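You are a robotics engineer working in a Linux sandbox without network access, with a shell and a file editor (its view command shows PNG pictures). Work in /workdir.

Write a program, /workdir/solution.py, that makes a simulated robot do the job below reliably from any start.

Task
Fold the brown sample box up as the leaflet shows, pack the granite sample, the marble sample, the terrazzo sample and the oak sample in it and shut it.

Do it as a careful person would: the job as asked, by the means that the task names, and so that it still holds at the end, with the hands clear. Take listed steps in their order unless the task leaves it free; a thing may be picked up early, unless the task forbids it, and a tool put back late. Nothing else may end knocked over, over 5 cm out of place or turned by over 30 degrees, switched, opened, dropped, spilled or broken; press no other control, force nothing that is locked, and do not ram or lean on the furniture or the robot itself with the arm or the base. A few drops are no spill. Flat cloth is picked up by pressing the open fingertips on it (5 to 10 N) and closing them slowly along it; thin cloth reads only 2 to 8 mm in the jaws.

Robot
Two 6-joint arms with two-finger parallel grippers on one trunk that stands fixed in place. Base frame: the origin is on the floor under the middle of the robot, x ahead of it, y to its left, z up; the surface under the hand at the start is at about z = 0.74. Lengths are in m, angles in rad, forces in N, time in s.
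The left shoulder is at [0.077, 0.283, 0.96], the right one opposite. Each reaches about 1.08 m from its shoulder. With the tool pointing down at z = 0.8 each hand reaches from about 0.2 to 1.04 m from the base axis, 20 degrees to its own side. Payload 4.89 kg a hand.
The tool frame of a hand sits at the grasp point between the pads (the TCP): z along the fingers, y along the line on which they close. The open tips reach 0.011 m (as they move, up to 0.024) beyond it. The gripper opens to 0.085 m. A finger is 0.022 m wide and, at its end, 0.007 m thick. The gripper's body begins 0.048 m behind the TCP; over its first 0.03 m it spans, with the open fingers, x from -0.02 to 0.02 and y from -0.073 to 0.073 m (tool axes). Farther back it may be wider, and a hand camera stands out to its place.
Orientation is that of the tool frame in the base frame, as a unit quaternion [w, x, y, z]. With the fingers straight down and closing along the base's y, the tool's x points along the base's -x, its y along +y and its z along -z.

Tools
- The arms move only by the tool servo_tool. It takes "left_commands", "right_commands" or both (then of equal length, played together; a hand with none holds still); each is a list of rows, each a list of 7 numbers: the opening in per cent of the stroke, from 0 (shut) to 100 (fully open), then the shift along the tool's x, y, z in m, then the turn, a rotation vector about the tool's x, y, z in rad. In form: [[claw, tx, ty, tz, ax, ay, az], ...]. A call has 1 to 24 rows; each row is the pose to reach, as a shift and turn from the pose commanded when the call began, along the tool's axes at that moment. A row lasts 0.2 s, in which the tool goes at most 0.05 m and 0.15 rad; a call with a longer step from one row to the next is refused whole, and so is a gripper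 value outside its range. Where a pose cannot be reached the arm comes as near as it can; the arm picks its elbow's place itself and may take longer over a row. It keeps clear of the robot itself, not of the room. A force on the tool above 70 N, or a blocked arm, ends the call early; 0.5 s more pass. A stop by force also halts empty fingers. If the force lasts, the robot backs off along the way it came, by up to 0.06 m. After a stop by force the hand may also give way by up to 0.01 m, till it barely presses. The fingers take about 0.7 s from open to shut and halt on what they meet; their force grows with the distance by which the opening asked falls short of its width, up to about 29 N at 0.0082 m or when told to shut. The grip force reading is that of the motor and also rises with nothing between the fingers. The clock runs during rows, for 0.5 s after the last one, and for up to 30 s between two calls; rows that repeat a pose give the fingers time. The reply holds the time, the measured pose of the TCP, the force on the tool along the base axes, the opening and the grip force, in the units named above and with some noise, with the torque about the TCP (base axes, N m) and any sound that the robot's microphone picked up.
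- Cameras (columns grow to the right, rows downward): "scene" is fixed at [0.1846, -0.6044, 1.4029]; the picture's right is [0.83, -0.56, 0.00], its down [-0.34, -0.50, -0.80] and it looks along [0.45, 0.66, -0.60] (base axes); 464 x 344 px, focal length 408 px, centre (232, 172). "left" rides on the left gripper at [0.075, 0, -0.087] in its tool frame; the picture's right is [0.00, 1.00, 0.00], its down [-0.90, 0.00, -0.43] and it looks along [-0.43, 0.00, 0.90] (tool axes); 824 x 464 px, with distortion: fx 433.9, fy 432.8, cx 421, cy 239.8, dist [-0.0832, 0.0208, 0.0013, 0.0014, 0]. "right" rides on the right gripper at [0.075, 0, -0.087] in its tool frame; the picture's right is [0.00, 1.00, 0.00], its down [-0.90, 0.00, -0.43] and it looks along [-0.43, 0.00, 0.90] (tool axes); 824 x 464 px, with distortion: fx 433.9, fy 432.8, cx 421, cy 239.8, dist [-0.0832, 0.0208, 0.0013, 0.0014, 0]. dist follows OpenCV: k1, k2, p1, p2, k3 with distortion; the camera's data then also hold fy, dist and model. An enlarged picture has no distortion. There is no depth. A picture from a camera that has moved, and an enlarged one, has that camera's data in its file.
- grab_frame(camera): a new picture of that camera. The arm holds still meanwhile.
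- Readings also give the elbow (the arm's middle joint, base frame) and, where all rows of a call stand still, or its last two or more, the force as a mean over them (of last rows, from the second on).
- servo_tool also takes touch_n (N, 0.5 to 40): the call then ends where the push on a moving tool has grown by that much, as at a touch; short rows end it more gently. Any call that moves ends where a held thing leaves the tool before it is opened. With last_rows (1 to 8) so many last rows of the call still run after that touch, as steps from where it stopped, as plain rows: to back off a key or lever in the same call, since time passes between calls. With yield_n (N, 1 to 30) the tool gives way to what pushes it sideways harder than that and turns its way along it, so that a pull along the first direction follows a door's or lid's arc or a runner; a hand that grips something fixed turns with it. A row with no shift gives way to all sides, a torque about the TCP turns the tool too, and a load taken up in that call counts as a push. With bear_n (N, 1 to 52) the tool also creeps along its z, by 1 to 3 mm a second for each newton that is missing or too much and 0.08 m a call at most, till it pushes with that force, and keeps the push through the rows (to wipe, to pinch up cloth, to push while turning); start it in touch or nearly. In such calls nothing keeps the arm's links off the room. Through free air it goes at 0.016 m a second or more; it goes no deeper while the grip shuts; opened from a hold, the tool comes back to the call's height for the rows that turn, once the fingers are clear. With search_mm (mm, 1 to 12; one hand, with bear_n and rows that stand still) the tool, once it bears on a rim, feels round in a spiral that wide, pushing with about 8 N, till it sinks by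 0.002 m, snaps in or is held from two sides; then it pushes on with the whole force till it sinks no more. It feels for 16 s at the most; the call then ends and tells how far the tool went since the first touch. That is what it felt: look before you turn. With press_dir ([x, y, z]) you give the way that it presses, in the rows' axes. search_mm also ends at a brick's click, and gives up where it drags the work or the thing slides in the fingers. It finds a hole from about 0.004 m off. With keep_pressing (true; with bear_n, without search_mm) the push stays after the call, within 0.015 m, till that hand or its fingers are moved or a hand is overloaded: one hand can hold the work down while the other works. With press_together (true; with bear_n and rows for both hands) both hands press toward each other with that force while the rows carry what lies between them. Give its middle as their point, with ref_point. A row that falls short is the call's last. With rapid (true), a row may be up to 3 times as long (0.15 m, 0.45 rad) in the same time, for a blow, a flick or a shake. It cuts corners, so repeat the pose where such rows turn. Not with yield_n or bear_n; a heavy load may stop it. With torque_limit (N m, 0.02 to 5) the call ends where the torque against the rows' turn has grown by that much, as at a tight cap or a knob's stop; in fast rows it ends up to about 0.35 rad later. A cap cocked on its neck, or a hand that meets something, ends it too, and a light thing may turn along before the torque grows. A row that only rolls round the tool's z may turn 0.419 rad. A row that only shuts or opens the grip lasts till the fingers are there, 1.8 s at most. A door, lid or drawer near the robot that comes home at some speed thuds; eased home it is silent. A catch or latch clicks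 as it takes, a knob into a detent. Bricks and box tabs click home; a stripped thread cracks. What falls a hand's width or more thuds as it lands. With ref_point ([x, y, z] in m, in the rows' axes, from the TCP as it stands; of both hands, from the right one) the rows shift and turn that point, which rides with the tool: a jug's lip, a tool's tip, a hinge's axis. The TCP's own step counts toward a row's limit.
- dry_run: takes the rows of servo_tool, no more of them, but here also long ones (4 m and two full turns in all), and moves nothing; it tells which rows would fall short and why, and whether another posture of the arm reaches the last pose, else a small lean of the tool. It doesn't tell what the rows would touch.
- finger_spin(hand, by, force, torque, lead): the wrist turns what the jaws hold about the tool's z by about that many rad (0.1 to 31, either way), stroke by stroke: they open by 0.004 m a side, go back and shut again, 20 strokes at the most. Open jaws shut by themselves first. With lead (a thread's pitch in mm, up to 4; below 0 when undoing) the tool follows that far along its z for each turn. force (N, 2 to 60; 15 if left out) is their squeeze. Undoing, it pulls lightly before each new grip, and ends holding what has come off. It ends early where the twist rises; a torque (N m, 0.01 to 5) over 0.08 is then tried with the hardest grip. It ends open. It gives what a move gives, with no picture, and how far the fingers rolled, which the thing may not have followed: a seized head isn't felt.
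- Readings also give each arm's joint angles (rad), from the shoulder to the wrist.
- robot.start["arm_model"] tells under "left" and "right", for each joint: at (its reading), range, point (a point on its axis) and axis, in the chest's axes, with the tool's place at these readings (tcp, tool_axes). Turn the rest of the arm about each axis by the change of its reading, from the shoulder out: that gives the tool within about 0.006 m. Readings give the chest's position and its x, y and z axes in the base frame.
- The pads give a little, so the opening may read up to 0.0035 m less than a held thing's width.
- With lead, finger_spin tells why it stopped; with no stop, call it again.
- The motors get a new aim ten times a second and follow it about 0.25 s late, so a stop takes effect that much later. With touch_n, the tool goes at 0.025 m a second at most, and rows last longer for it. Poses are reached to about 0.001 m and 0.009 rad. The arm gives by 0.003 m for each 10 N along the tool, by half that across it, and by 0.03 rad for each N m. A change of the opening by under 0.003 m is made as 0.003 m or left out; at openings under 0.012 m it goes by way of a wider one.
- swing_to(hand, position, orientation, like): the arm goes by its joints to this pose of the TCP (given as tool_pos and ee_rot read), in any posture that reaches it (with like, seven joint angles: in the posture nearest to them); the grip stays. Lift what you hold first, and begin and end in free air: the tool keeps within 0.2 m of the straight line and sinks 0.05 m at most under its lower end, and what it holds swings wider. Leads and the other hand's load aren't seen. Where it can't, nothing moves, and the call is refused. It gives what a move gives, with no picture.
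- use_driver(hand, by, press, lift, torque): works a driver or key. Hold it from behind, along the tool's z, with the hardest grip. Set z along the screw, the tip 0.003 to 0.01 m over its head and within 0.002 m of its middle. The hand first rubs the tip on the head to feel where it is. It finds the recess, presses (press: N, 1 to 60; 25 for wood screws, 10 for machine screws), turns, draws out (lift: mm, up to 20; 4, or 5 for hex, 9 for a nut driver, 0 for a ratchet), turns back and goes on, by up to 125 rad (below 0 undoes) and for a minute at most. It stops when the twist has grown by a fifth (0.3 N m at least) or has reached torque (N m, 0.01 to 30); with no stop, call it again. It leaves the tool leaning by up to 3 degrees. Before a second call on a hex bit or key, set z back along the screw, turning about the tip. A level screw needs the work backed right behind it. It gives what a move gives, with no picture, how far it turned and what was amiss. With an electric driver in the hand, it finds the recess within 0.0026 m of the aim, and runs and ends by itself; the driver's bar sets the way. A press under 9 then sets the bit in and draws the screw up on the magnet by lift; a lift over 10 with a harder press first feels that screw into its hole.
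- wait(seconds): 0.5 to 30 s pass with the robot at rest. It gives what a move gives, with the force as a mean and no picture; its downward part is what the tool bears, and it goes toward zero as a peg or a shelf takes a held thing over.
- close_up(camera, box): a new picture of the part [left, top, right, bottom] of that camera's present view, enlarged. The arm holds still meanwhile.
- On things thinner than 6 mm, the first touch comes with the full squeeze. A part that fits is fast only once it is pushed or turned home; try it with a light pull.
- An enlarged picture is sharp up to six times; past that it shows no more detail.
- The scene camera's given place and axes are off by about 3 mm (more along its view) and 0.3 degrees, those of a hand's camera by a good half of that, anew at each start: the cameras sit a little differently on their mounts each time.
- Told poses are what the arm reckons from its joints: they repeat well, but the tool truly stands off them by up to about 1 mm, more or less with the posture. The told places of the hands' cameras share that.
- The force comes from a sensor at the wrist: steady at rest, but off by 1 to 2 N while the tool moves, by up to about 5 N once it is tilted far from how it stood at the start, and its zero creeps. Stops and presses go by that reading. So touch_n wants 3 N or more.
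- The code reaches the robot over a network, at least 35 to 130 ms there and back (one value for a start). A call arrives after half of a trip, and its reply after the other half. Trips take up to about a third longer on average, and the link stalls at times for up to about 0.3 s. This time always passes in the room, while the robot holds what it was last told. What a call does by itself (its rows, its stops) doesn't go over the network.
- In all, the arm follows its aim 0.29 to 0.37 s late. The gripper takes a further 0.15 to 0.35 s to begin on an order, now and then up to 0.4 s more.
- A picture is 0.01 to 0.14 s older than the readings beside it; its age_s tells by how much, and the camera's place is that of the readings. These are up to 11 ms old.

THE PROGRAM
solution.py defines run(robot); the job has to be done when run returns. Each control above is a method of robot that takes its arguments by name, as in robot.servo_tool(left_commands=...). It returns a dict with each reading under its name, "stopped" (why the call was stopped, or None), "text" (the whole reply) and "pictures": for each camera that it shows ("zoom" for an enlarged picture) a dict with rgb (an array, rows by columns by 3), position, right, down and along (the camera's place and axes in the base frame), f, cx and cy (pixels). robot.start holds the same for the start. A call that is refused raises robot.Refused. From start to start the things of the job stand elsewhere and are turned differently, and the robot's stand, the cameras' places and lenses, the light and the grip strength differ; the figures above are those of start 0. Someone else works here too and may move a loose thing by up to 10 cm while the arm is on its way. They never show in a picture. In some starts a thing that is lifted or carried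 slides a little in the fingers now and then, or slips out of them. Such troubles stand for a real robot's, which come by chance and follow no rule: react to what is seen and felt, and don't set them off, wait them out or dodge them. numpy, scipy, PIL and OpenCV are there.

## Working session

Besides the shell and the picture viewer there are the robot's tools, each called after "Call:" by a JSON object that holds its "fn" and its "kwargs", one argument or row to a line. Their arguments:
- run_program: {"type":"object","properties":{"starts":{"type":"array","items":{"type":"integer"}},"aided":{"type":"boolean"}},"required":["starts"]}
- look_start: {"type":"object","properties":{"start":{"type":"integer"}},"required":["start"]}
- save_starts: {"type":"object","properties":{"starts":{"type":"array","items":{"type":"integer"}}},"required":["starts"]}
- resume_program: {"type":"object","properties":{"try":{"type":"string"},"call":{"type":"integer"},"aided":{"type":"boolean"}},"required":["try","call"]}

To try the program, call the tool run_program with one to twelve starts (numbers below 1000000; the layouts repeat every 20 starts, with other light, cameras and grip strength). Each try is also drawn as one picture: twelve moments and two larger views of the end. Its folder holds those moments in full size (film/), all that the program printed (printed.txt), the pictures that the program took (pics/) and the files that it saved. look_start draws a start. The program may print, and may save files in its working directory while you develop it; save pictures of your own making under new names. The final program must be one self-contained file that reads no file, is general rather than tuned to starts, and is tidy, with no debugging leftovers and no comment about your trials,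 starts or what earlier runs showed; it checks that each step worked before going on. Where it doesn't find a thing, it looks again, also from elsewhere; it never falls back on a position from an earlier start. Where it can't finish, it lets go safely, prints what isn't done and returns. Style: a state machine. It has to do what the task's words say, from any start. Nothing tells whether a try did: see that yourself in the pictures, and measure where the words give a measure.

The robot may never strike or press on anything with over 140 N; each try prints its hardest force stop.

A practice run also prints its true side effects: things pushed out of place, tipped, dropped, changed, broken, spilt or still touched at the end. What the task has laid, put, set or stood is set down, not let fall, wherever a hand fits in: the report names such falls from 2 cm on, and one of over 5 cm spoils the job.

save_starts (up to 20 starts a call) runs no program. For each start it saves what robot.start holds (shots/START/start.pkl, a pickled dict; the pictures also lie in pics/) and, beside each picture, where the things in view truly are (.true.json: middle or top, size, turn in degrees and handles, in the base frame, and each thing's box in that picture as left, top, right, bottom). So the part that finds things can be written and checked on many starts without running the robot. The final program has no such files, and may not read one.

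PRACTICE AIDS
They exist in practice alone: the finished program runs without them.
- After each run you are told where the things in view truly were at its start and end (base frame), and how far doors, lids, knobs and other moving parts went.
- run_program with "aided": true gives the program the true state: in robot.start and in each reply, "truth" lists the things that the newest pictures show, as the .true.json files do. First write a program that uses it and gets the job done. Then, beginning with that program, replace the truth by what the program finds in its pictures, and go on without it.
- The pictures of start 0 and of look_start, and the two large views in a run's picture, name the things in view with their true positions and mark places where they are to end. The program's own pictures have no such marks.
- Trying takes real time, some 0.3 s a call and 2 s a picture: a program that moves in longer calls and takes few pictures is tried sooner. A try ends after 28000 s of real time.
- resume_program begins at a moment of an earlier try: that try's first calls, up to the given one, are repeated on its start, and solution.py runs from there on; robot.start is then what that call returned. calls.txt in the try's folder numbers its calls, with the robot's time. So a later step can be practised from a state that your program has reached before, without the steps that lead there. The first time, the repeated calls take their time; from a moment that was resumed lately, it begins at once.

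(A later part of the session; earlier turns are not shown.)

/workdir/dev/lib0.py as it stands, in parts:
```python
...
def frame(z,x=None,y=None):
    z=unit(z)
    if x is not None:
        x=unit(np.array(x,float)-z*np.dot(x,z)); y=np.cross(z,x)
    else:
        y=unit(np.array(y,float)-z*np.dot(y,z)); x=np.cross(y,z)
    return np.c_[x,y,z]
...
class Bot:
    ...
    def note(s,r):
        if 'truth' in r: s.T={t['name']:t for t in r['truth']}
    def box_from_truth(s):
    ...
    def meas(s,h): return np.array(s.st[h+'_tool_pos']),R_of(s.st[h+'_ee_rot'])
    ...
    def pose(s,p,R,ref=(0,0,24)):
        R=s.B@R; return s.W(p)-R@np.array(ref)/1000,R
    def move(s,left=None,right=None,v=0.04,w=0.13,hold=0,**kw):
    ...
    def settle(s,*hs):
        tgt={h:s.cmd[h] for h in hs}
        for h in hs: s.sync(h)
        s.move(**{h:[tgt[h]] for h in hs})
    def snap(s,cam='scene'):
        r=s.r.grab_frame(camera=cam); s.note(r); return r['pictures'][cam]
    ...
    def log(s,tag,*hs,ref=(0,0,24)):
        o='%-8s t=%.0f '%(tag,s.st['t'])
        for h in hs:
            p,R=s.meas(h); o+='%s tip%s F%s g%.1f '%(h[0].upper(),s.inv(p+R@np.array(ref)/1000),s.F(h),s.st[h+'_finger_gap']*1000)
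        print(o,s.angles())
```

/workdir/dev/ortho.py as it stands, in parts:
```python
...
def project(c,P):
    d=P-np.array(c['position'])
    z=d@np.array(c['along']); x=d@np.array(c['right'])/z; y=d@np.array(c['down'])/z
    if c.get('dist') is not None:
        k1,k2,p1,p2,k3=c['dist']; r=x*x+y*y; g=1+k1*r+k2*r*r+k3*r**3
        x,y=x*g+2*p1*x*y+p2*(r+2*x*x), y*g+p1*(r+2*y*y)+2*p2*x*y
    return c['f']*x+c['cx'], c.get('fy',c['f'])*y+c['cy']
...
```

View /tmp/a.png

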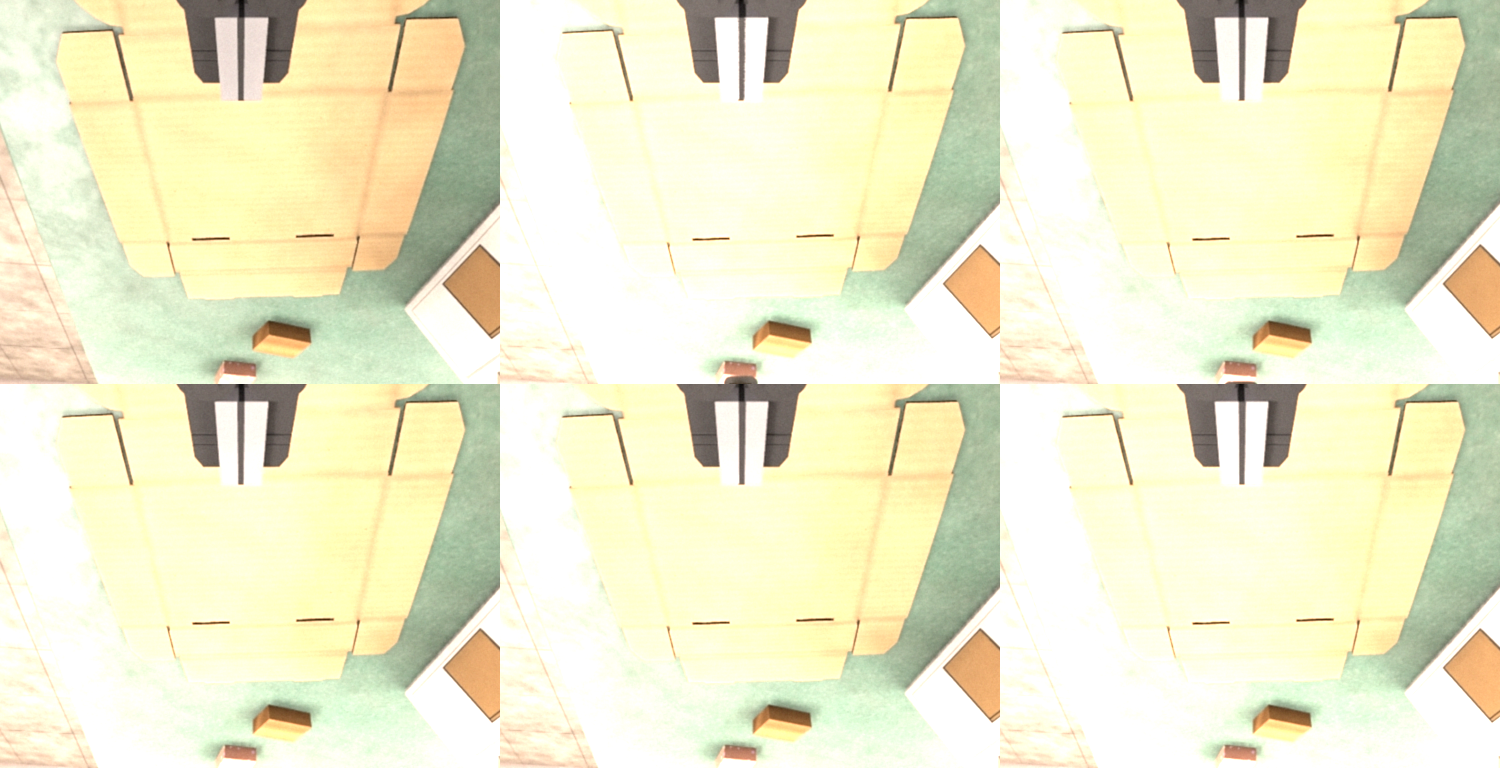

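```bash
cd /workdir; cat > dev/e2.py <<'E'
def run(robot):
    b=Bot(robot); b.box_from_truth()
    D=frame([0,0,-1],x=[-1,0,0])
    L=frame([0,-np.sin(.6),-np.cos(.6)],x=[0,1,0])
    b.move(left=[(*b.pose([10,50,60],L),0)],right=[(*b.pose([160,-30,60],D),0)])
    b.snap('right'); b.snap('scene')
    b.settle('left','right')
    b.move(left=[b.pose([10,50,8],L,(-11,0,24))],right=[b.pose([158,-30,1.0],D)])
    b.move(left=[b.pose([10,50,-3],L,(-11,0,24))],v=0.002,hold=2); b.log('hold','left','right')
    ref=(11,0,24)
    for u in [143,141.5,140.5,139.7]:
        b.move(right=[b.pose([u,-30,1.0],D,ref)],v=0.002,hold=1); b.log('u%.1f'%u,'right',ref=ref)
    for th in [3,6,10,15,20,30]:
        t=np.radians(th)
        b.move(right=[b.pose([91.5+48.2*np.cos(t),-30,1.0+48.2*np.sin(t)],D,ref)],v=0.002,hold=2); b.log('th%d'%th,'right',ref=ref)
    b.snap('left');b.snap('scene')
    b.move(right=[b.pose([146,-30,25],D,ref)],v=0.004,hold=3); b.log('rel','right',ref=ref)
    b.move(right=[b.pose([146,-30,8],D,ref)])
    for u,z in [(115,25),(100,25),(92,25)]:
        b.move(right=[b.pose([u,-30,z],D,ref)],v=0.004,hold=3); b.log('push','right',ref=ref)
        b.move(right=[b.pose([146,-30,z],D,ref)],v=0.01,hold=3); b.log('rel','right',ref=ref)
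        b.st=robot.wait(seconds=5); b.note(b.st); b.log('wait')
        b.move(right=[b.pose([146,-30,8],D,ref)])
    b.snap('left');b.snap('scene')
E
cat dev/lib0.py dev/e2.py > solution.py
```

```text
(no output)
```

Call:
{"fn": "run_program", "kwargs": {
  "starts": [16],
  "aided": true
}}

```text
start 16: the program ran to its end; ended at 66 s after 34 calls; force stops 0; side effects: sb box is still touched; picture: runs/005_start16/film.png
truly, at the start (base frame, m): brown sample box middle [0.535, -0.033, 0.741], turned 4.0 degrees; granite sample middle [0.609, 0.339, 0.75], turned -3.0 degrees; brown sample box inside top [0.535, -0.032, 0.743], turned 4.0 degrees; marble sample middle [0.678, 0.249, 0.75], turned 40.0 degrees; terrazzo sample middle [0.556, -0.441, 0.75], turned -10.0 degrees; oak sample middle [0.608, -0.315, 0.75], turned 70.0 degrees; brown sample box lid middle [0.519, 0.183, 0.741], turned to 0.0 degrees (shut 90.0, open 0.0); brown sample box inner wall middle [0.547, -0.2, 0.741], turned to 0.0 degrees (shut 90.0, open 0.0); brown sample box back wall middle [0.527, 0.078, 0.741], turned to -0.0 degrees (shut 90.0, open 0.0); brown sample box right lid wing middle [0.625, 0.194, 0.741], turned to 0.0 degrees (shut 90.0, open 0.0); brown sample box wall top middle [0.545, -0.172, 0.741], turned to -0.0 degrees (shut 90.0, open 0.0); brown sample box right back ear middle [0.643, 0.085, 0.741], turned to 0.0 degrees (shut 90.0, open 0.0); brown sample box front wall middle [0.543, -0.144, 0.741], turned to -0.0 degrees (shut 90.0, open 0.0); brown sample box left lid wing middle [0.413, 0.179, 0.741], turned to 0.0 degrees (shut 90.0, open 0.0); brown sample box right front ear middle [0.659, -0.137, 0.741], turned to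 -0.0 degrees (shut 90.0, open 0.0); brown sample box left back ear middle [0.411, 0.068, 0.741], turned to 0.0 degrees (shut 90.0, open 0.0)
truly, at the end (base frame, m): brown sample box middle [0.536, -0.033, 0.741], turned 4.0 degrees; marble sample middle [0.678, 0.249, 0.75], turned 40.0 degrees; terrazzo sample middle [0.556, -0.441, 0.75], turned -10.0 degrees; oak sample middle [0.608, -0.315, 0.75], turned 70.0 degrees; brown sample box back wall middle [0.528, 0.078, 0.741], turned to 0.2 degrees (shut 90.0, open 0.0); brown sample box right side middle [0.652, -0.024, 0.742], turned to 1.7 degrees (shut 90.0, open 0.0); brown sample box right front ear middle [0.66, -0.137, 0.742], turned to 0.0 degrees (shut 90.0, open 0.0); brown sample box right back ear middle [0.644, 0.086, 0.742], turned to 0.2 degrees (shut 90.0, open 0.0); brown sample box left back ear middle [0.413, 0.069, 0.742], turned to 0.2 degrees (shut 90.0, open 0.0); brown sample box lid middle [0.521, 0.184, 0.742], turned to -0.2 degrees (shut 90.0, open 0.0); brown sample box left side middle [0.421, -0.041, 0.742], turned to 0.2 degrees (shut 90.0, open 0.0); leaflet middle [0.872, -0.045, 0.873], turned -98.0 degrees; brown sample box front wall middle [0.544, -0.144, 0.742], turned to 0.1 degrees (shut 90.0, open 0.0); brown sample box wall top middle [0.546, -0.172, 0.742], turned to -0.0 degrees (shut 90.0, open 0.0); brown sample box inner wall middle [0.548, -0.199, 0.742], turned to -0.0 degrees (shut 90.0, open 0.0); brown sample box left front ear middle [0.429, -0.153, 0.742], turned to 0.0 degrees (shut 90.0, open 0.0)
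truly, parts that move: brown sample box lid turns from 90 (shut) to 0 (open) degrees: 0 at the start, -0.2 to 0 on the way, -0.2 at the end; brown sample box inner wall turns from 90 (shut) to 0 (open) degrees: 0 at the start, 0 to 0 on the way, -0 at the end; brown sample box back wall turns from 90 (shut) to 0 (open) degrees: -0 at the start, -0 to 0.2 on the way, 0.2 at the end; brown sample box right lid wing turns from 90 (shut) to 0 (open) degrees: 0 at the start, 0 to 0 on the way, 0 at the end; brown sample box wall top turns from 90 (shut) to 0 (open) degrees: -0 at the start, -0 to -0 on the way, -0 at the end; brown sample box right back ear turns from 90 (shut) to 0 (open) degrees: 0 at the start, 0 to 0.2 on the way, 0.2 at the end; brown sample box front wall turns from 90 (shut) to 0 (open) degrees: -0 at the start, -0 to 0.2 on the way, 0.1 at the end; brown sample box left lid wing turns from 90 (shut) to 0 (open) degrees: 0 at the start, 0 to 0 on the way, 0 at the end
hold     t=8 L tip[11.1 58.8  8. ] F[-9.8 -0.1 46.8] g0.0 R tip[157.6 -29.9   2.1] F[-0.1 -0.3  0.4] g0.0   | box [0. 0. 1.] yaw 4 tilt 0
u143.0   t=10 R tip[143.6 -30.1   1.2] F[-0.3 -0.1  0.4] g0.0   | box [0. 0. 1.] yaw 4 tilt 0
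u141.5   t=11 R tip[142.  -30.2   1.4] F[-0.1  0.   0.2] g0.0   | box [0. 0. 1.] yaw 4 tilt 0
u140.5   t=13 R tip[141.3 -30.1   1.1] F[0.1 0.1 0.4] g0.0   | box [ 1.  -0.1  1. ] yaw 4 tilt 0
u139.7   t=14 R tip[141.1 -30.2   0.9] F[ 2.2 -0.2  0.5] g0.0   | box [ 1.  -0.1  1. ] yaw 4 tilt 0
th3      t=15 R tip[141.  -30.2   3.5] F[ 3.1 -0.  -0.8] g0.0  Rs=3 | box [ 1.  -0.1  1. ] yaw 4 tilt 0
th6      t=17 R tip[139.7 -30.8   6.3] F[-0.  -0.2  0.3] g0.0  Rs=2 | box [ 1.  -0.1  1. ] yaw 4 tilt 0
th10     t=18 R tip[139.6 -29.9   9.3] F[0.  0.1 0.1] g0.0  Rs=2 | box [ 1.  -0.1  1. ] yaw 4 tilt 0
th15     t=20 R tip[138.6 -30.2  13.7] F[ 0.4 -0.4  0. ] g0.0  Rs=2 | box [ 1.  -0.1  1. ] yaw 4 tilt 0
th20     t=22 R tip[137.1 -30.2  17.8] F[-0.  -0.2  0. ] g0.0  Rs=2 | box [ 1.  -0.1  1. ] yaw 4 tilt 0
th30     t=24 R tip[133.9 -30.4  25.2] F[-0.  -0.3  0.4] g0.0  Rs=2 | box [ 1.  -0.1  1. ] yaw 4 tilt 0
rel      t=26 R tip[146.6 -30.5  25.1] F[-0.2 -0.1  0.2] g0.0  Rs=2 | box [ 1.  -0.1  1. ] yaw 4 tilt 0
push     t=30 R tip[115.2 -30.4  25. ] F[ 0.3 -0.7  0.3] g0.0  Rs=2 | box [ 1.  -0.1  1. ] yaw 4 tilt 0
rel      t=33 R tip[146.2 -30.3  25. ] F[ 0.3 -0.2  0.1] g0.0  Rs=2 | box [ 1.  -0.1  1. ] yaw 4 tilt 0
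wait     t=38  Rs=2 | box [ 1.  -0.1  1. ] yaw 4 tilt 0
push     t=43 R tip[100.3 -30.8  25. ] F[ 0.3 -0.4  0.5] g0.0  Rs=2 | box [ 1.  -0.1  1. ] yaw 4 tilt 0
rel      t=45 R tip[146.  -30.2  24.6] F[-0.1 -0.3  0.5] g0.0  Rs=2 | box [ 1.  -0.1  1. ] yaw 4 tilt 0
wait     t=51  Rs=2 | box [ 1.  -0.1  1. ] yaw 4 tilt 0
push     t=56 R tip[ 92.5 -30.3  24.6] F[-0.  -0.1  0.7] g0.0  Rs=2 | box [ 1.  -0.1  1. ] yaw 4 tilt 0
rel      t=59 R tip[146.3 -30.1  25.1] F[-0.2  0.1  0.2] g0.0  Rs=2 | box [ 1.  -0.1  1. ] yaw 4 tilt 0
wait     t=64  Rs=2 | box [ 1.  -0.1  1. ] yaw 4 tilt 0
```

```bash
cd /workdir/runs; cat $(ls -d * | tail -1)/printed.txt
```

```text
hold     t=8 L tip[11.1 58.8  8. ] F[-9.8 -0.1 46.8] g0.0 R tip[157.6 -29.9   2.1] F[-0.1 -0.3  0.4] g0.0   | box [0. 0. 1.] yaw 4 tilt 0
u143.0   t=10 R tip[143.6 -30.1   1.2] F[-0.3 -0.1  0.4] g0.0   | box [0. 0. 1.] yaw 4 tilt 0
u141.5   t=11 R tip[142.  -30.2   1.4] F[-0.1  0.   0.2] g0.0   | box [0. 0. 1.] yaw 4 tilt 0
u140.5   t=13 R tip[141.3 -30.1   1.1] F[0.1 0.1 0.4] g0.0   | box [ 1.  -0.1  1. ] yaw 4 tilt 0
u139.7   t=14 R tip[141.1 -30.2   0.9] F[ 2.2 -0.2  0.5] g0.0   | box [ 1.  -0.1  1. ] yaw 4 tilt 0
th3      t=15 R tip[141.  -30.2   3.5] F[ 3.1 -0.  -0.8] g0.0  Rs=3 | box [ 1.  -0.1  1. ] yaw 4 tilt 0
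th6      t=17 R tip[139.7 -30.8   6.3] F[-0.  -0.2  0.3] g0.0  Rs=2 | box [ 1.  -0.1  1. ] yaw 4 tilt 0
th10     t=18 R tip[139.6 -29.9   9.3] F[0.  0.1 0.1] g0.0  Rs=2 | box [ 1.  -0.1  1. ] yaw 4 tilt 0
th15     t=20 R tip[138.6 -30.2  13.7] F[ 0.4 -0.4  0. ] g0.0  Rs=2 | box [ 1.  -0.1  1. ] yaw 4 tilt 0
th20     t=22 R tip[137.1 -30.2  17.8] F[-0.  -0.2  0. ] g0.0  Rs=2 | box [ 1.  -0.1  1. ] yaw 4 tilt 0
th30     t=24 R tip[133.9 -30.4  25.2] F[-0.  -0.3  0.4] g0.0  Rs=2 | box [ 1.  -0.1  1. ] yaw 4 tilt 0
rel      t=26 R tip[146.6 -30.5  25.1] F[-0.2 -0.1  0.2] g0.0  Rs=2 | box [ 1.  -0.1  1. ] yaw 4 tilt 0
push     t=30 R tip[115.2 -30.4  25. ] F[ 0.3 -0.7  0.3] g0.0  Rs=2 | box [ 1.  -0.1  1. ] yaw 4 tilt 0
rel      t=33 R tip[146.2 -30.3  25. ] F[ 0.3 -0.2  0.1] g0.0  Rs=2 | box [ 1.  -0.1  1. ] yaw 4 tilt 0
wait     t=38  Rs=2 | box [ 1.  -0.1  1. ] yaw 4 tilt 0
push     t=43 R tip[100.3 -30.8  25. ] F[ 0.3 -0.4  0.5] g0.0  Rs=2 | box [ 1.  -0.1  1. ] yaw 4 tilt 0
rel      t=45 R tip[146.  -30.2  24.6] F[-0.1 -0.3  0.5] g0.0  Rs=2 | box [ 1.  -0.1  1. ] yaw 4 tilt 0
wait     t=51  Rs=2 | box [ 1.  -0.1  1. ] yaw 4 tilt 0
push     t=56 R tip[ 92.5 -30.3  24.6] F[-0.  -0.1  0.7] g0.0  Rs=2 | box [ 1.  -0.1  1. ] yaw 4 tilt 0
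rel      t=59 R tip[146.3 -30.1  25.1] F[-0.2  0.1  0.2] g0.0  Rs=2 | box [ 1.  -0.1  1. ] yaw 4 tilt 0
wait     t=64  Rs=2 | box [ 1.  -0.1  1. ] yaw 4 tilt 0
```

```bash
cd /workdir; cat >> dev/lib0.py <<'E'
def low(R,g=0):
    """lowest point of the fingertips in tool axes (mm); edge middles when level"""
    sx=-np.sign(R[2,0]) if abs(R[2,0])>.02 else 0; sy=-np.sign(R[2,1]) if abs(R[2,1])>.02 else 0
    return np.array([11*sx,(7+g/2)*sy,24.])
E
cat > dev/e2.py <<'E'
def run(robot):
    b=Bot(robot); b.box_from_truth()
    D=frame([0,0,-1],x=[-1,0,0])
    L=frame([0,-np.sin(.6),-np.cos(.6)],x=[0,1,0])
    b.move(left=[(*b.pose([10,50,60],L),0)],right=[(*b.pose([160,-30,60],D),0)])
    b.snap('right'); b.snap('scene')
    b.settle('left','right')
    b.move(left=[b.pose([10,50,8],L,low(L))],right=[b.pose([158,-30,-0.5],D)])
    b.move(left=[b.pose([10,50,-2],L,low(L))],v=0.002,hold=2); b.log('hold','left','right')
    ref=(11,0,24)
    for u in [143,141.5,140,138.5]:
        b.move(right=[b.pose([u,-30,-0.2],D,ref)],v=0.002,hold=1); b.log('u%.1f'%u,'right',ref=ref)
    for th in [3,6,10,15,20,30]:
        t=np.radians(th)
        b.move(right=[b.pose([91.5+47*np.cos(t),-30,-0.2+47*np.sin(t)],D,ref)],v=0.002,hold=2); b.log('th%d'%th,'right',ref=ref)
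    b.snap('left');b.snap('scene')
    b.move(right=[b.pose([146,-30,25],D,ref)],v=0.004,hold=3); b.log('rel','right',ref=ref)
    b.move(right=[b.pose([146,-30,4],D,ref)])
    for u,z in [(115,15),(100,25),(92,25),(80,28),(65,25)]:
        b.move(right=[b.pose([130,-30,4],D,ref),b.pose([u,-30,z],D,ref)],v=0.004,hold=3); b.log('push','right',ref=ref)
        b.move(right=[b.pose([146,-30,z],D,ref)],v=0.01,hold=3); b.log('rel','right',ref=ref)
        b.st=robot.wait(seconds=5); b.note(b.st); b.log('wait')
        b.move(right=[b.pose([146,-30,4],D,ref)])
    b.snap('left');b.snap('scene')
E
cat dev/lib0.py dev/e2.py > solution.py
```

```text
(no output)
```

Call:
{"fn": "run_program", "kwargs": {
  "starts": [16],
  "aided": true
}}

```text
start 16: the program ran to its end; ended at 96 s after 43 calls; force stops 0; side effects: sb box is still touched; picture: runs/006_start16/film.png
truly, at the start (base frame, m): brown sample box middle [0.535, -0.033, 0.741], turned 4.0 degrees; granite sample middle [0.609, 0.339, 0.75], turned -3.0 degrees; brown sample box inside top [0.535, -0.032, 0.743], turned 4.0 degrees; marble sample middle [0.678, 0.249, 0.75], turned 40.0 degrees; terrazzo sample middle [0.556, -0.441, 0.75], turned -10.0 degrees; oak sample middle [0.608, -0.315, 0.75], turned 70.0 degrees; brown sample box lid middle [0.519, 0.183, 0.741], turned to 0.0 degrees (shut 90.0, open 0.0); brown sample box inner wall middle [0.547, -0.2, 0.741], turned to 0.0 degrees (shut 90.0, open 0.0); brown sample box back wall middle [0.527, 0.078, 0.741], turned to -0.0 degrees (shut 90.0, open 0.0); brown sample box right lid wing middle [0.625, 0.194, 0.741], turned to 0.0 degrees (shut 90.0, open 0.0); brown sample box wall top middle [0.545, -0.172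, 0.741], turned to -0.0 degrees (shut 90.0, open 0.0); brown sample box right back ear middle [0.643, 0.085, 0.741], turned to 0.0 degrees (shut 90.0, open 0.0); brown sample box front wall middle [0.543, -0.144, 0.741], turned to -0.0 degrees (shut 90.0, open 0.0); brown sample box left lid wing middle [0.413, 0.179, 0.741], turned to 0.0 degrees (shut 90.0, open 0.0); brown sample box right front ear middle [0.659, -0.137, 0.741], turned to -0.0 degrees (shut 90.0, open 0.0); brown sample box left back ear middle [0.411, 0.068, 0.741], turned to 0.0 degrees (shut 90.0, open 0.0)
truly, at the end (base frame, m): brown sample box middle [0.535, -0.034, 0.741], turned 4.0 degrees; marble sample middle [0.678, 0.249, 0.75], turned 40.0 degrees; terrazzo sample middle [0.556, -0.441, 0.75], turned -10.0 degrees; oak sample middle [0.608, -0.315, 0.75], turned 70.0 degrees; brown sample box right side middle [0.651, -0.026, 0.742], turned to 0.6 degrees (shut 90.0, open 0.0); brown sample box back wall middle [0.527, 0.077, 0.741], turned to 0.0 degrees (shut 90.0, open 0.0); brown sample box right front ear middle [0.659, -0.138, 0.742], turned to -0.0 degrees (shut 90.0, open 0.0); brown sample box right back ear middle [0.643, 0.085, 0.742], turned to 0.0 degrees (shut 90.0, open 0.0); brown sample box left side middle [0.419, -0.042, 0.742], turned to 0.0 degrees (shut 90.0, open 0.0); brown sample box front wall middle [0.543, -0.145, 0.742], turned to -0.0 degrees (shut 90.0, open 0.0); leaflet middle [0.872, -0.045, 0.873], turned -98.0 degrees; brown sample box wall top middle [0.545, -0.173, 0.742], turned to -0.0 degrees (shut 90.0, open 0.0); brown sample box inner wall middle [0.547, -0.2, 0.742], turned to -0.0 degrees (shut 90.0, open 0.0); brown sample box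 left front ear middle [0.427, -0.154, 0.742], turned to -0.0 degrees (shut 90.0, open 0.0)
truly, parts that move: brown sample box lid turns from 90 (shut) to 0 (open) degrees: 0 at the start, 0 to 0 on the way, -0 at the end; brown sample box inner wall turns from 90 (shut) to 0 (open) degrees: 0 at the start, 0 to 0 on the way, -0 at the end; brown sample box back wall turns from 90 (shut) to 0 (open) degrees: -0 at the start, -0 to -0 on the way, 0 at the end; brown sample box right lid wing turns from 90 (shut) to 0 (open) degrees: 0 at the start, 0 to 0 on the way, 0 at the end; brown sample box wall top turns from 90 (shut) to 0 (open) degrees: -0 at the start, -0 to -0 on the way, -0 at the end; brown sample box right back ear turns from 90 (shut) to 0 (open) degrees: 0 at the start, 0 to 0 on the way, 0 at the end; brown sample box front wall turns from 90 (shut) to 0 (open) degrees: -0 at the start, -0 to -0 on the way, -0 at the end; brown sample box left lid wing turns from 90 (shut) to 0 (open) degrees: 0 at the start, 0 to 0 on the way, 0 at the end
p[158.7 -30.8   0.3] F[ 0.2 -0.3  0.9] g0.0   | box [0. 0. 1.] yaw 4 tilt 0
u143.0   t=10 R tip[143.1 -31.3   0.1] F[ 0.2 -0.1  0.2] g0.0   | box [0. 0. 1.] yaw 4 tilt 0
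u141.5   t=11 R tip[142.4 -30.7   0.2] F[ 0.6 -0.8  2. ] g0.0   | box [0. 0. 1.] yaw 4 tilt 0
u140.0   t=12 R tip[140.5 -30.7   0.1] F[ 0.1 -0.5  0.2] g0.0   | box [0. 0. 1.] yaw 4 tilt 0
u138.5   t=13 R tip[140.4 -30.9   0.2] F[4.5 0.5 1. ] g0.0   | box [-0.1 -1.   1. ] yaw 4 tilt 0
th3      t=15 R tip[140.2 -31.2   2.3] F[ 4.7 -0.1 -0.6] g0.0  Rs=2 | box [-0.1 -1.   1. ] yaw 4 tilt 0
th6      t=16 R tip[140.  -31.4   4.2] F[ 4.1  0.  -1.4] g0.0  Rs=5 | box [-0.1 -1.   1. ] yaw 4 tilt 0
th10     t=18 R tip[137.7 -30.8   8. ] F[ 0.2 -0.3  0.3] g0.0  Rs=1 | box [-0.1 -1.   1. ] yaw 4 tilt 0
th15     t=19 R tip[137.4 -30.9  12. ] F[-0.  -0.1  0.2] g0.0  Rs=1 | box [-0.1 -1.   1. ] yaw 4 tilt 0
th20     t=21 R tip[136.1 -31.5  15.8] F[-0.1  0.   0.2] g0.0  Rs=1 | box [-0.1 -1.   1. ] yaw 4 tilt 0
th30     t=23 R tip[132.7 -30.8  23.3] F[ 0.2 -0.3  0.3] g0.0  Rs=1 | box [-0.1 -1.   1. ] yaw 4 tilt 0
rel      t=26 R tip[146.3 -31.2  24.8] F[-0.  -0.4  0.3] g0.0  Rs=1 | box [-0.1 -1.   1. ] yaw 4 tilt 0
push     t=30 R tip[115.8 -30.9  15.4] F[ 0.3 -0.1  0.2] g0.0  Rs=1 | box [-0.1 -1.   1. ] yaw 4 tilt 0
rel      t=32 R tip[146.4 -30.7  15.1] F[-0.  -0.1  0.4] g0.0  Rs=1 | box [-0.1 -1.   1. ] yaw 4 tilt 0
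wait     t=38  Rs=1 | box [-0.1 -1.   1. ] yaw 4 tilt 0
push     t=43 R tip[100.5 -31.2  25.3] F[ 0.4 -0.1  0.3] g0.0  Rs=1 | box [-0.1 -1.   1. ] yaw 4 tilt 0
rel      t=45 R tip[146.4 -31.2  24.4] F[-0.3  0.   0.5] g0.0  Rs=1 | box [-0.1 -1.   1. ] yaw 4 tilt 0
wait     t=51  Rs=1 | box [-0.1 -1.   1. ] yaw 4 tilt 0
push     t=56 R tip[ 91.9 -30.9  25.6] F[0.2 0.1 0.3] g0.0  Rs=1 | box [-0.1 -1.   1. ] yaw 4 tilt 0
rel      t=58 R tip[146.2 -31.   25.2] F[-0.1  0.   0.5] g0.0  Rs=1 | box [-0.1 -1.   1. ] yaw 4 tilt 0
wait     t=64  Rs=1 | box [-0.1 -1.   1. ] yaw 4 tilt 0
push     t=70 R tip[ 80.4 -31.   27.9] F[ 0.2 -0.1  0.4] g0.0  Rs=1 | box [-0.1 -1.   1. ] yaw 4 tilt 0
rel      t=73 R tip[145.8 -30.8  27.9] F[-0.2 -0.2  0.7] g0.0  Rs=1 | box [-0.1 -1.   1. ] yaw 4 tilt 0
wait     t=78  Rs=1 | box [-0.1 -1.   1. ] yaw 4 tilt 0
push     t=86 R tip[ 65.2 -31.5  24.9] F[ 0.3 -0.   0.3] g0.0  Rs=1 | box [-0.1 -1.   1. ] yaw 4 tilt 0
rel      t=89 R tip[146.3 -31.2  25.4] F[-0.3  0.1  0.4] g0.0  Rs=1 | box [-0.1 -1.   1. ] yaw 4 tilt 0
wait     t=95  Rs=1 | box [-0.1 -1.   1. ] yaw 4 tilt 0
```

```bash
cd /workdir; cat > dev/e2.py <<'E'
def run(robot):
    b=Bot(robot); b.box_from_truth()
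    D=frame([0,0,-1],x=[-1,0,0])
    L=frame([0,-np.sin(.6),-np.cos(.6)],x=[0,1,0])
    b.move(left=[(*b.pose([10,50,60],L),0)],right=[(*b.pose([160,-30,60],D),0)])
    b.snap('right'); b.snap('scene')
    b.settle('left','right')
    b.move(left=[b.pose([10,30,8],L,low(L))],right=[b.pose([158,-30,-0.5],D)])
    b.move(left=[b.pose([10,30,-3],L,low(L))],v=0.002,hold=2); b.log('hold','left','right')
    ref=(11,0,24)
    for u in [141.5,136.5]:
        b.move(right=[b.pose([u,-30,-0.2],D,ref)],v=0.002,hold=1); b.log('u%.1f'%u,'right',ref=ref)
    for ths in [(5,10,15),(20,25,30)]:
        b.move(right=[b.pose([91.5+45*np.cos(t),-30,-0.2+45*np.sin(t)],D,ref) for t in np.radians(ths)],v=0.005); b.log('th%d'%ths[-1],'right',ref=ref)
    b.snap('left');b.snap('scene')
    b.move(right=[b.pose([146,-30,22],D,ref)],v=0.004,hold=3); b.log('rel','right',ref=ref)
    b.move(right=[b.pose([146,-30,1],D,ref)])
    for u,z in [(115,15),(100,25),(92,25),(80,28),(65,25)]:
        b.move(right=[b.pose([135,-30,1],D,ref),b.pose([u,-30,z],D,ref)],v=0.004,hold=3); b.log('push','right',ref=ref)
        b.move(right=[b.pose([146,-30,z],D,ref)],v=0.01,hold=3); b.log('rel','right',ref=ref)
        b.st=robot.wait(seconds=5); b.note(b.st); b.log('wait')
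        b.move(right=[b.pose([146,-30,1],D,ref)])
    b.snap('left');b.snap('scene')
E
cat dev/lib0.py dev/e2.py > solution.py
```

```text
(no output)
```

Call:
{"fn": "run_program", "kwargs": {
  "starts": [16],
  "aided": true
}}

```text
start 16: the program ran to its end; ended at 87 s after 37 calls; force stops 0; side effects: sb box is still touched; picture: runs/007_start16/film.png
truly, at the start (base frame, m): brown sample box middle [0.535, -0.033, 0.741], turned 4.0 degrees; granite sample middle [0.609, 0.339, 0.75], turned -3.0 degrees; brown sample box inside top [0.535, -0.032, 0.743], turned 4.0 degrees; marble sample middle [0.678, 0.249, 0.75], turned 40.0 degrees; terrazzo sample middle [0.556, -0.441, 0.75], turned -10.0 degrees; oak sample middle [0.608, -0.315, 0.75], turned 70.0 degrees; brown sample box lid middle [0.519, 0.183, 0.741], turned to 0.0 degrees (shut 90.0, open 0.0); brown sample box inner wall middle [0.547, -0.2, 0.741], turned to 0.0 degrees (shut 90.0, open 0.0); brown sample box back wall middle [0.527, 0.078, 0.741], turned to -0.0 degrees (shut 90.0, open 0.0); brown sample box right lid wing middle [0.625, 0.194, 0.741], turned to 0.0 degrees (shut 90.0, open 0.0); brown sample box wall top middle [0.545, -0.172, 0.741], turned to -0.0 degrees (shut 90.0, open 0.0); brown sample box right back ear middle [0.643, 0.085, 0.741], turned to 0.0 degrees (shut 90.0, open 0.0); brown sample box front wall middle [0.543, -0.144, 0.741], turned to -0.0 degrees (shut 90.0, open 0.0); brown sample box left lid wing middle [0.413, 0.179, 0.741], turned to 0.0 degrees (shut 90.0, open 0.0); brown sample box right front ear middle [0.659, -0.137, 0.741], turned to -0.0 degrees (shut 90.0, open 0.0); brown sample box left back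 ear middle [0.411, 0.068, 0.741], turned to 0.0 degrees (shut 90.0, open 0.0)
truly, at the end (base frame, m): brown sample box middle [0.528, -0.034, 0.741], turned 1.0 degrees; brown sample box inside top [0.528, -0.032, 0.743], turned 1.0 degrees; marble sample middle [0.679, 0.249, 0.75], turned 40.0 degrees; terrazzo sample middle [0.556, -0.441, 0.75], turned -10.0 degrees; oak sample middle [0.608, -0.315, 0.75], turned 70.0 degrees; brown sample box right side middle [0.645, -0.032, 0.742], turned to 1.2 degrees (shut 90.0, open 0.0); brown sample box back wall middle [0.527, 0.077, 0.741], turned to 0.1 degrees (shut 90.0, open 0.0); brown sample box right front ear middle [0.646, -0.145, 0.742], turned to -0.0 degrees (shut 90.0, open 0.0); brown sample box right back ear middle [0.643, 0.079, 0.742], turned to 0.0 degrees (shut 90.0, open 0.0); brown sample box left side middle [0.412, -0.036, 0.742], turned to 0.1 degrees (shut 90.0, open 0.0); brown sample box front wall middle [0.53, -0.145, 0.742], turned to 0.1 degrees (shut 90.0, open 0.0); brown sample box wall top middle [0.531, -0.173, 0.742], turned to -0.0 degrees (shut 90.0, open 0.0); leaflet middle [0.872, -0.045, 0.873], turned -98.0 degrees; brown sample box left front ear middle [0.414, -0.148, 0.742], turned to -0.0 degrees (shut 90.0, open 0.0); brown sample box inner wall middle [0.531, -0.201, 0.742], turned to -0.0 degrees (shut 90.0, open 0.0)
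truly, parts that move: brown sample box lid turns from 90 (shut) to 0 (open) degrees: 0 at the start, -0.1 to 0 on the way, -0 at the end; brown sample box inner wall turns from 90 (shut) to 0 (open) degrees: 0 at the start, 0 to 0 on the way, -0 at the end; brown sample box back wall turns from 90 (shut) to 0 (open) degrees: -0 at the start, -0 to 0.1 on the way, 0.1 at the end; brown sample box right lid wing turns from 90 (shut) to 0 (open) degrees: 0 at the start, 0 to 0 on the way, 0 at the end; brown sample box wall top turns from 90 (shut) to 0 (open) degrees: -0 at the start, -0 to -0 on the way, -0 at the end; brown sample box right back ear turns from 90 (shut) to 0 (open) degrees: 0 at the start, 0 to 0 on the way, 0 at the end; brown sample box front wall turns from 90 (shut) to 0 (open) degrees: -0 at the start, -0 to 0.1 on the way, 0.1 at the end; brown sample box left lid wing turns from 90 (shut) to 0 (open) degrees: 0 at the start, 0 to 0 on the way, 0 at the end
hold     t=8 L tip[10.3 20.5  8.3] F[-2.3 -0.1 14.3] g0.0 R tip[158.4 -30.3   0.1] F[ 0.7 -0.6  1.8] g0.0   | box [-0.1 -1.   1. ] yaw 4 tilt 0
u141.5   t=10 R tip[141.5 -30.2   0.2] F[ 0.2 -0.2  0.5] g0.0   | box [-0.1 -1.   1. ] yaw 4 tilt 0
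u136.5   t=11 R tip[140.4 -30.6   1. ] F[ 6.8 -0.4  0.3] g0.0  Rs=1 | box [-0.1 -1.   1. ] yaw 4 tilt 0
th15     t=12 R tip[135.1 -30.7  11.4] F[ 0.1 -0.3  0. ] g0.0   | box [-1.1 -0.9  1. ] yaw 4 tilt 0
th30     t=14 R tip[131.1 -30.3  22.2] F[-0.  -0.3  0.2] g0.0   | box [-1.1 -0.9  1. ] yaw 4 tilt 0
rel      t=16 R tip[146.1 -30.6  22. ] F[-0.1 -0.1  0.5] g0.0   | box [-1.1 -0.9  1. ] yaw 4 tilt 0
push     t=21 R tip[115.  -30.4  14.7] F[ 0.4 -0.3  0.1] g0.0  Rs=0 | box [-2.1 -0.9  1. ] yaw 3 tilt 0
rel      t=23 R tip[145.9 -29.9  15.2] F[-0.3 -0.5  0.4] g0.0  Rs=0 | box [-2.1 -0.9  1. ] yaw 3 tilt 0
wait     t=28  Rs=0 | box [-2.1 -0.9  1. ] yaw 3 tilt 0
push     t=34 R tip[100.  -30.4  24.7] F[-0.  -0.2  0.4] g0.0  Rs=1 | box [-3.1 -0.8  1. ] yaw 3 tilt 0
rel      t=36 R tip[146.1 -30.1  25.2] F[-0.4 -0.1  0.5] g0.0  Rs=1 | box [-3.1 -0.8  1. ] yaw 3 tilt 0
wait     t=42  Rs=1 | box [-3.1 -0.8  1. ] yaw 3 tilt 0
push     t=47 R tip[ 92.5 -30.6  25. ] F[ 0.6 -0.   0.1] g0.0  Rs=1 | box [-4.1 -0.7  1. ] yaw 2 tilt 0
rel      t=50 R tip[146.2 -30.3  24.9] F[-0.  -0.2  0.7] g0.0  Rs=1 | box [-4.1 -0.7  1. ] yaw 2 tilt 0
wait     t=55  Rs=1 | box [-4.1 -0.7  1. ] yaw 2 tilt 0
push     t=61 R tip[ 80.1 -30.3  27.7] F[ 0.8 -0.1  0.3] g0.0  Rs=1 | box [-6.1 -0.6  1. ] yaw 1 tilt 0
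rel      t=64 R tip[146.  -30.1  27.8] F[-0.3 -0.2  0.6] g0.0  Rs=1 | box [-6.1 -0.6  1. ] yaw 1 tilt 0
wait     t=70  Rs=1 | box [-6.1 -0.6  1. ] yaw 1 tilt 0
push     t=77 R tip[ 65.7 -30.3  24.3] F[ 0.2 -0.3  0.4] g0.0  Rs=1 | box [-7.1 -0.5  1. ] yaw 1 tilt 0
rel      t=80 R tip[145.6 -30.3  25.3] F[-0.1 -0.2  0.2] g0.0  Rs=1 | box [-7.1 -0.5  1. ] yaw 1 tilt 0
wait     t=86  Rs=1 | box [-7.1 -0.5  1. ] yaw 1 tilt 0
```

```bash
cd /workdir; cat > dev/e3.py <<'E'
def run(robot):
    b=Bot(robot); b.box_from_truth()
    D=frame([0,0,-1],x=[-1,0,0]); D2=frame([0,0,-1],x=[0,-1,0])
    L=frame([0,-1,0.25],x=[0,0,1])
    b.move(right=[(*b.pose([0,-80,250],D),0)],left=[(*b.pose([0,130,230],L),100)]); b.log('look','left','right')
    out=[]
    for R,c in((D,0),(D,100),(D2,100),(D2,50),(D2,0)):
        b.move(right=[(*b.pose([0,-80,250],R),c)],hold=3)
        p=b.snap('left'); z=robot.close_up(camera='left',box=[300,130,540,265])['pictures']['zoom']
        out.append((p,z,b.meas('right')))
    pickle.dump(out,open('grip.pkl','wb'))
E
cat dev/lib0.py dev/e3.py > solution.py
```

```text
(no output)
```

Call:
{"fn": "run_program", "kwargs": {
  "starts": [16],
  "aided": true
}}

```text
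start 16: the program ran to its end; ended at 18 s after 16 calls; force stops 0; side effects: none; picture: runs/008_start16/film.png
truly, at the start (base frame, m): brown sample box middle [0.535, -0.033, 0.741], turned 4.0 degrees; granite sample middle [0.609, 0.339, 0.75], turned -3.0 degrees; brown sample box inside top [0.535, -0.032, 0.743], turned 4.0 degrees; marble sample middle [0.678, 0.249, 0.75], turned 40.0 degrees; terrazzo sample middle [0.556, -0.441, 0.75], turned -10.0 degrees; oak sample middle [0.608, -0.315, 0.75], turned 70.0 degrees; brown sample box lid middle [0.519, 0.183, 0.741], turned to 0.0 degrees (shut 90.0, open 0.0); brown sample box inner wall middle [0.547, -0.2, 0.741], turned to 0.0 degrees (shut 90.0, open 0.0); brown sample box back wall middle [0.527, 0.078, 0.741], turned to -0.0 degrees (shut 90.0, open 0.0); brown sample box right lid wing middle [0.625, 0.194, 0.741], turned to 0.0 degrees (shut 90.0, open 0.0); brown sample box wall top middle [0.545, -0.172, 0.741], turned to -0.0 degrees (shut 90.0, open 0.0); brown sample box right back ear middle [0.643, 0.085, 0.741], turned to 0.0 degrees (shut 90.0, open 0.0); brown sample box front wall middle [0.543, -0.144, 0.741], turned to -0.0 degrees (shut 90.0, open 0.0); brown sample box left lid wing middle [0.413, 0.179, 0.741], turned to 0.0 degrees (shut 90.0, open 0.0); brown sample box right front ear middle [0.659, -0.137, 0.741], turned to -0.0 degrees (shut 90.0, open 0.0); brown sample box left back ear middle [0.411, 0.068, 0.741], turned to 0.0 degrees (shut 90.0, open 0.0)
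truly, at the end (base frame, m): brown sample box middle [0.535, -0.033, 0.741], turned 4.0 degrees; granite sample middle [0.609, 0.339, 0.75], turned -3.0 degrees; brown sample box inside top [0.535, -0.032, 0.743], turned 4.0 degrees; marble sample middle [0.678, 0.249, 0.75], turned 40.0 degrees; terrazzo sample middle [0.556, -0.441, 0.75], turned -10.0 degrees; oak sample middle [0.608, -0.315, 0.75], turned 70.0 degrees; brown sample box back wall middle [0.527, 0.078, 0.741], turned to -0.0 degrees (shut 90.0, open 0.0); brown sample box lid middle [0.519, 0.183, 0.741], turned to 0.0 degrees (shut 90.0, open 0.0); brown sample box right back ear middle [0.643, 0.085, 0.741], turned to 0.0 degrees (shut 90.0, open 0.0); brown sample box left back ear middle [0.411, 0.068, 0.741], turned to 0.0 degrees (shut 90.0, open 0.0); brown sample box right lid wing middle [0.625, 0.194, 0.741], turned to 0.0 degrees (shut 90.0, open 0.0); brown sample box left lid wing middle [0.413, 0.179, 0.741], turned to 0.0 degrees (shut 90.0, open 0.0); brown sample box front wall middle [0.543, -0.144, 0.741], turned to -0.0 degrees (shut 90.0, open 0.0); brown sample box lid flap middle [0.512, 0.284, 0.741], turned to 0.0 degrees (shut 90.0, open 0.0); brown sample box wall top middle [0.545, -0.172, 0.741], turned to -0.0 degrees (shut 90.0, open 0.0); brown sample box inner wall middle [0.547, -0.2, 0.741], turned to 0.0 degrees (shut 90.0, open 0.0)
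truly, parts that move: brown sample box lid turns from 90 (shut) to 0 (open) degrees: 0 at the start, 0 to 0 on the way, 0 at the end; brown sample box inner wall turns from 90 (shut) to 0 (open) degrees: 0 at the start, 0 to 0 on the way, 0 at the end; brown sample box back wall turns from 90 (shut) to 0 (open) degrees: -0 at the start, -0 to -0 on the way, -0 at the end; brown sample box right lid wing turns from 90 (shut) to 0 (open) degrees: 0 at the start, 0 to 0 on the way, 0 at the end; brown sample box wall top turns from 90 (shut) to 0 (open) degrees: -0 at the start, -0 to -0 on the way, -0 at the end; brown sample box right back ear turns from 90 (shut) to 0 (open) degrees: 0 at the start, 0 to 0 on the way, 0 at the end; brown sample box front wall turns from 90 (shut) to 0 (open) degrees: -0 at the start, -0 to -0 on the way, -0 at the end; brown sample box left lid wing turns from 90 (shut) to 0 (open) degrees: 0 at the start, 0 to 0 on the way, 0 at the end
look     t=4 L tip[  0.2 130.1 229.6] F[ 2.5 -3.1  5.7] g85.1 R tip[  0.1 -79.7 250.1] F[ 0.4 -0.1  0.6] g0.0   | box [0. 0. 1.] yaw 4 tilt 0
```

```bash
cd /workdir; cat > /tmp/g.py <<'E'
import pickle,sys,glob,cv2,numpy as np
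sys.path.insert(0,'dev'); from ortho import project
out=pickle.load(open(sorted(glob.glob('runs/*/grip.pkl'))[-1],'rb'))
ims=[]
for i,(p,z,(t,R)) in enumerate(out):
    s=0.0004
    a,zz=np.meshgrid(np.arange(-.09,.09,s) if i>1 else np.arange(-.05,.13,s),np.arange(-.16,.04,s))
    P=t+a[...,None]*(R[:,1] if i>1 else R[:,0])+zz[...,None]*R[:,2]
    x,y=project(p,P); o=cv2.remap(p['rgb'],x.astype('f'),y.astype('f'),2)
    x,y=project(z,P); ok=(x>0)&(y>0)&(x<z['rgb'].shape[1]-1)&(y<z['rgb'].shape[0]-1)
    o[ok]=cv2.remap(z['rgb'],x.astype('f'),y.astype('f'),1)[ok]
    o=((o[...,::-1]/255.)**0.55*255).astype('u1').copy()
    for k in range(-160,40,20): r=int((k/1000+.16)/s); cv2.line(o,(0,r),(8,r),(0,255,255)); cv2.putText(o,str(k),(10,r+4),0,.35,(0,255,255))
    for k in range(-80,130,20): r=int((k/1000-a[0,0])/s); cv2.line(o,(r,490),(r,500),(0,255,255)); cv2.putText(o,str(k),(r-10,487),0,.35,(0,255,255))
    ims.append(o[:500,:450])
cv2.imwrite('/tmp/a.png',np.vstack([np.hstack(ims[:2]+[cv2.resize(out[0][1]['rgb'][:,180:640,::-1],(450,500))]),np.hstack(ims[2:])]))
E
python3 /tmp/g.py
```

```text
(no output)
```

View /tmp/a.png

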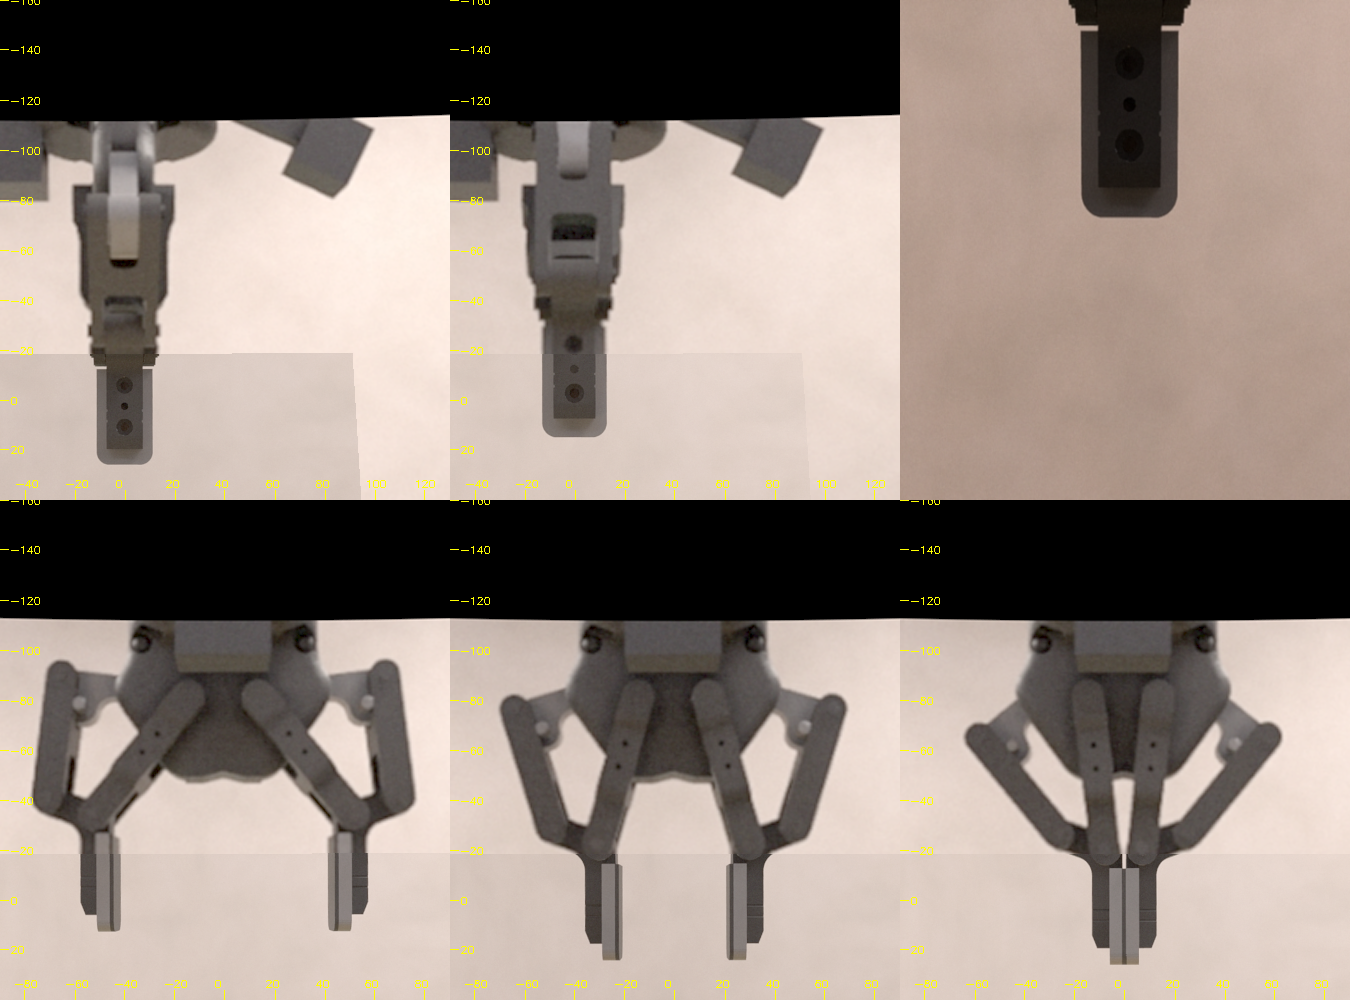

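```bash
cd /workdir; cat > dev/e2.py <<'E'
def run(robot):
    b=Bot(robot); b.box_from_truth()
    L=frame([0,-np.sin(.6),-np.cos(.6)],x=[0,1,0])
    D=frame([0,0,-1],x=[-1,0,0])
    b.move(left=[(*b.pose([10,50,60],L),0)],right=[(*b.pose([160,-30,60],D),0)])
    b.snap('right'); b.snap('scene')
    b.settle('left','right')
    b.move(left=[b.pose([10,10,8],L,low(L))])
    b.move(left=[b.pose([10,10,-10],L,low(L))],v=0.003,hold=2); b.log('hold','left','right')
    for D,ref in[(frame([-.04,0,-1],x=[-1,0,0]),(11,0,24)),(frame([-.04,0,-1],x=[0,-1,0]),(0,-7,24))]:
        print('face',D[:,1],ref)
        b.move(right=[b.pose([160,-30,60],D,ref),b.pose([146,-30,5],D,ref)]); b.settle('right')
        for u in [143,132]:
            b.move(right=[b.pose([u,-30,-0.7],D,ref)],v=0.003,hold=1); b.log('u%.1f'%u,'right',ref=ref)
        for th in [4,8,12,16,22,30]:
            t=np.radians(th)
            b.move(right=[b.pose([91.5+49*np.cos(t)-9,-30,-0.7+49*np.sin(t)],D,ref)],v=0.004); b.log('th%d'%th,'right',ref=ref)
        b.move(right=[b.pose([146,-30,25],D,ref)],v=0.01,hold=3); b.log('rel','right',ref=ref)
        if b.T['brown sample box right side']['now']>6: break
    b.snap('left');b.snap('scene')
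E
cat dev/lib0.py dev/e2.py > solution.py
```

```text
(no output)
```

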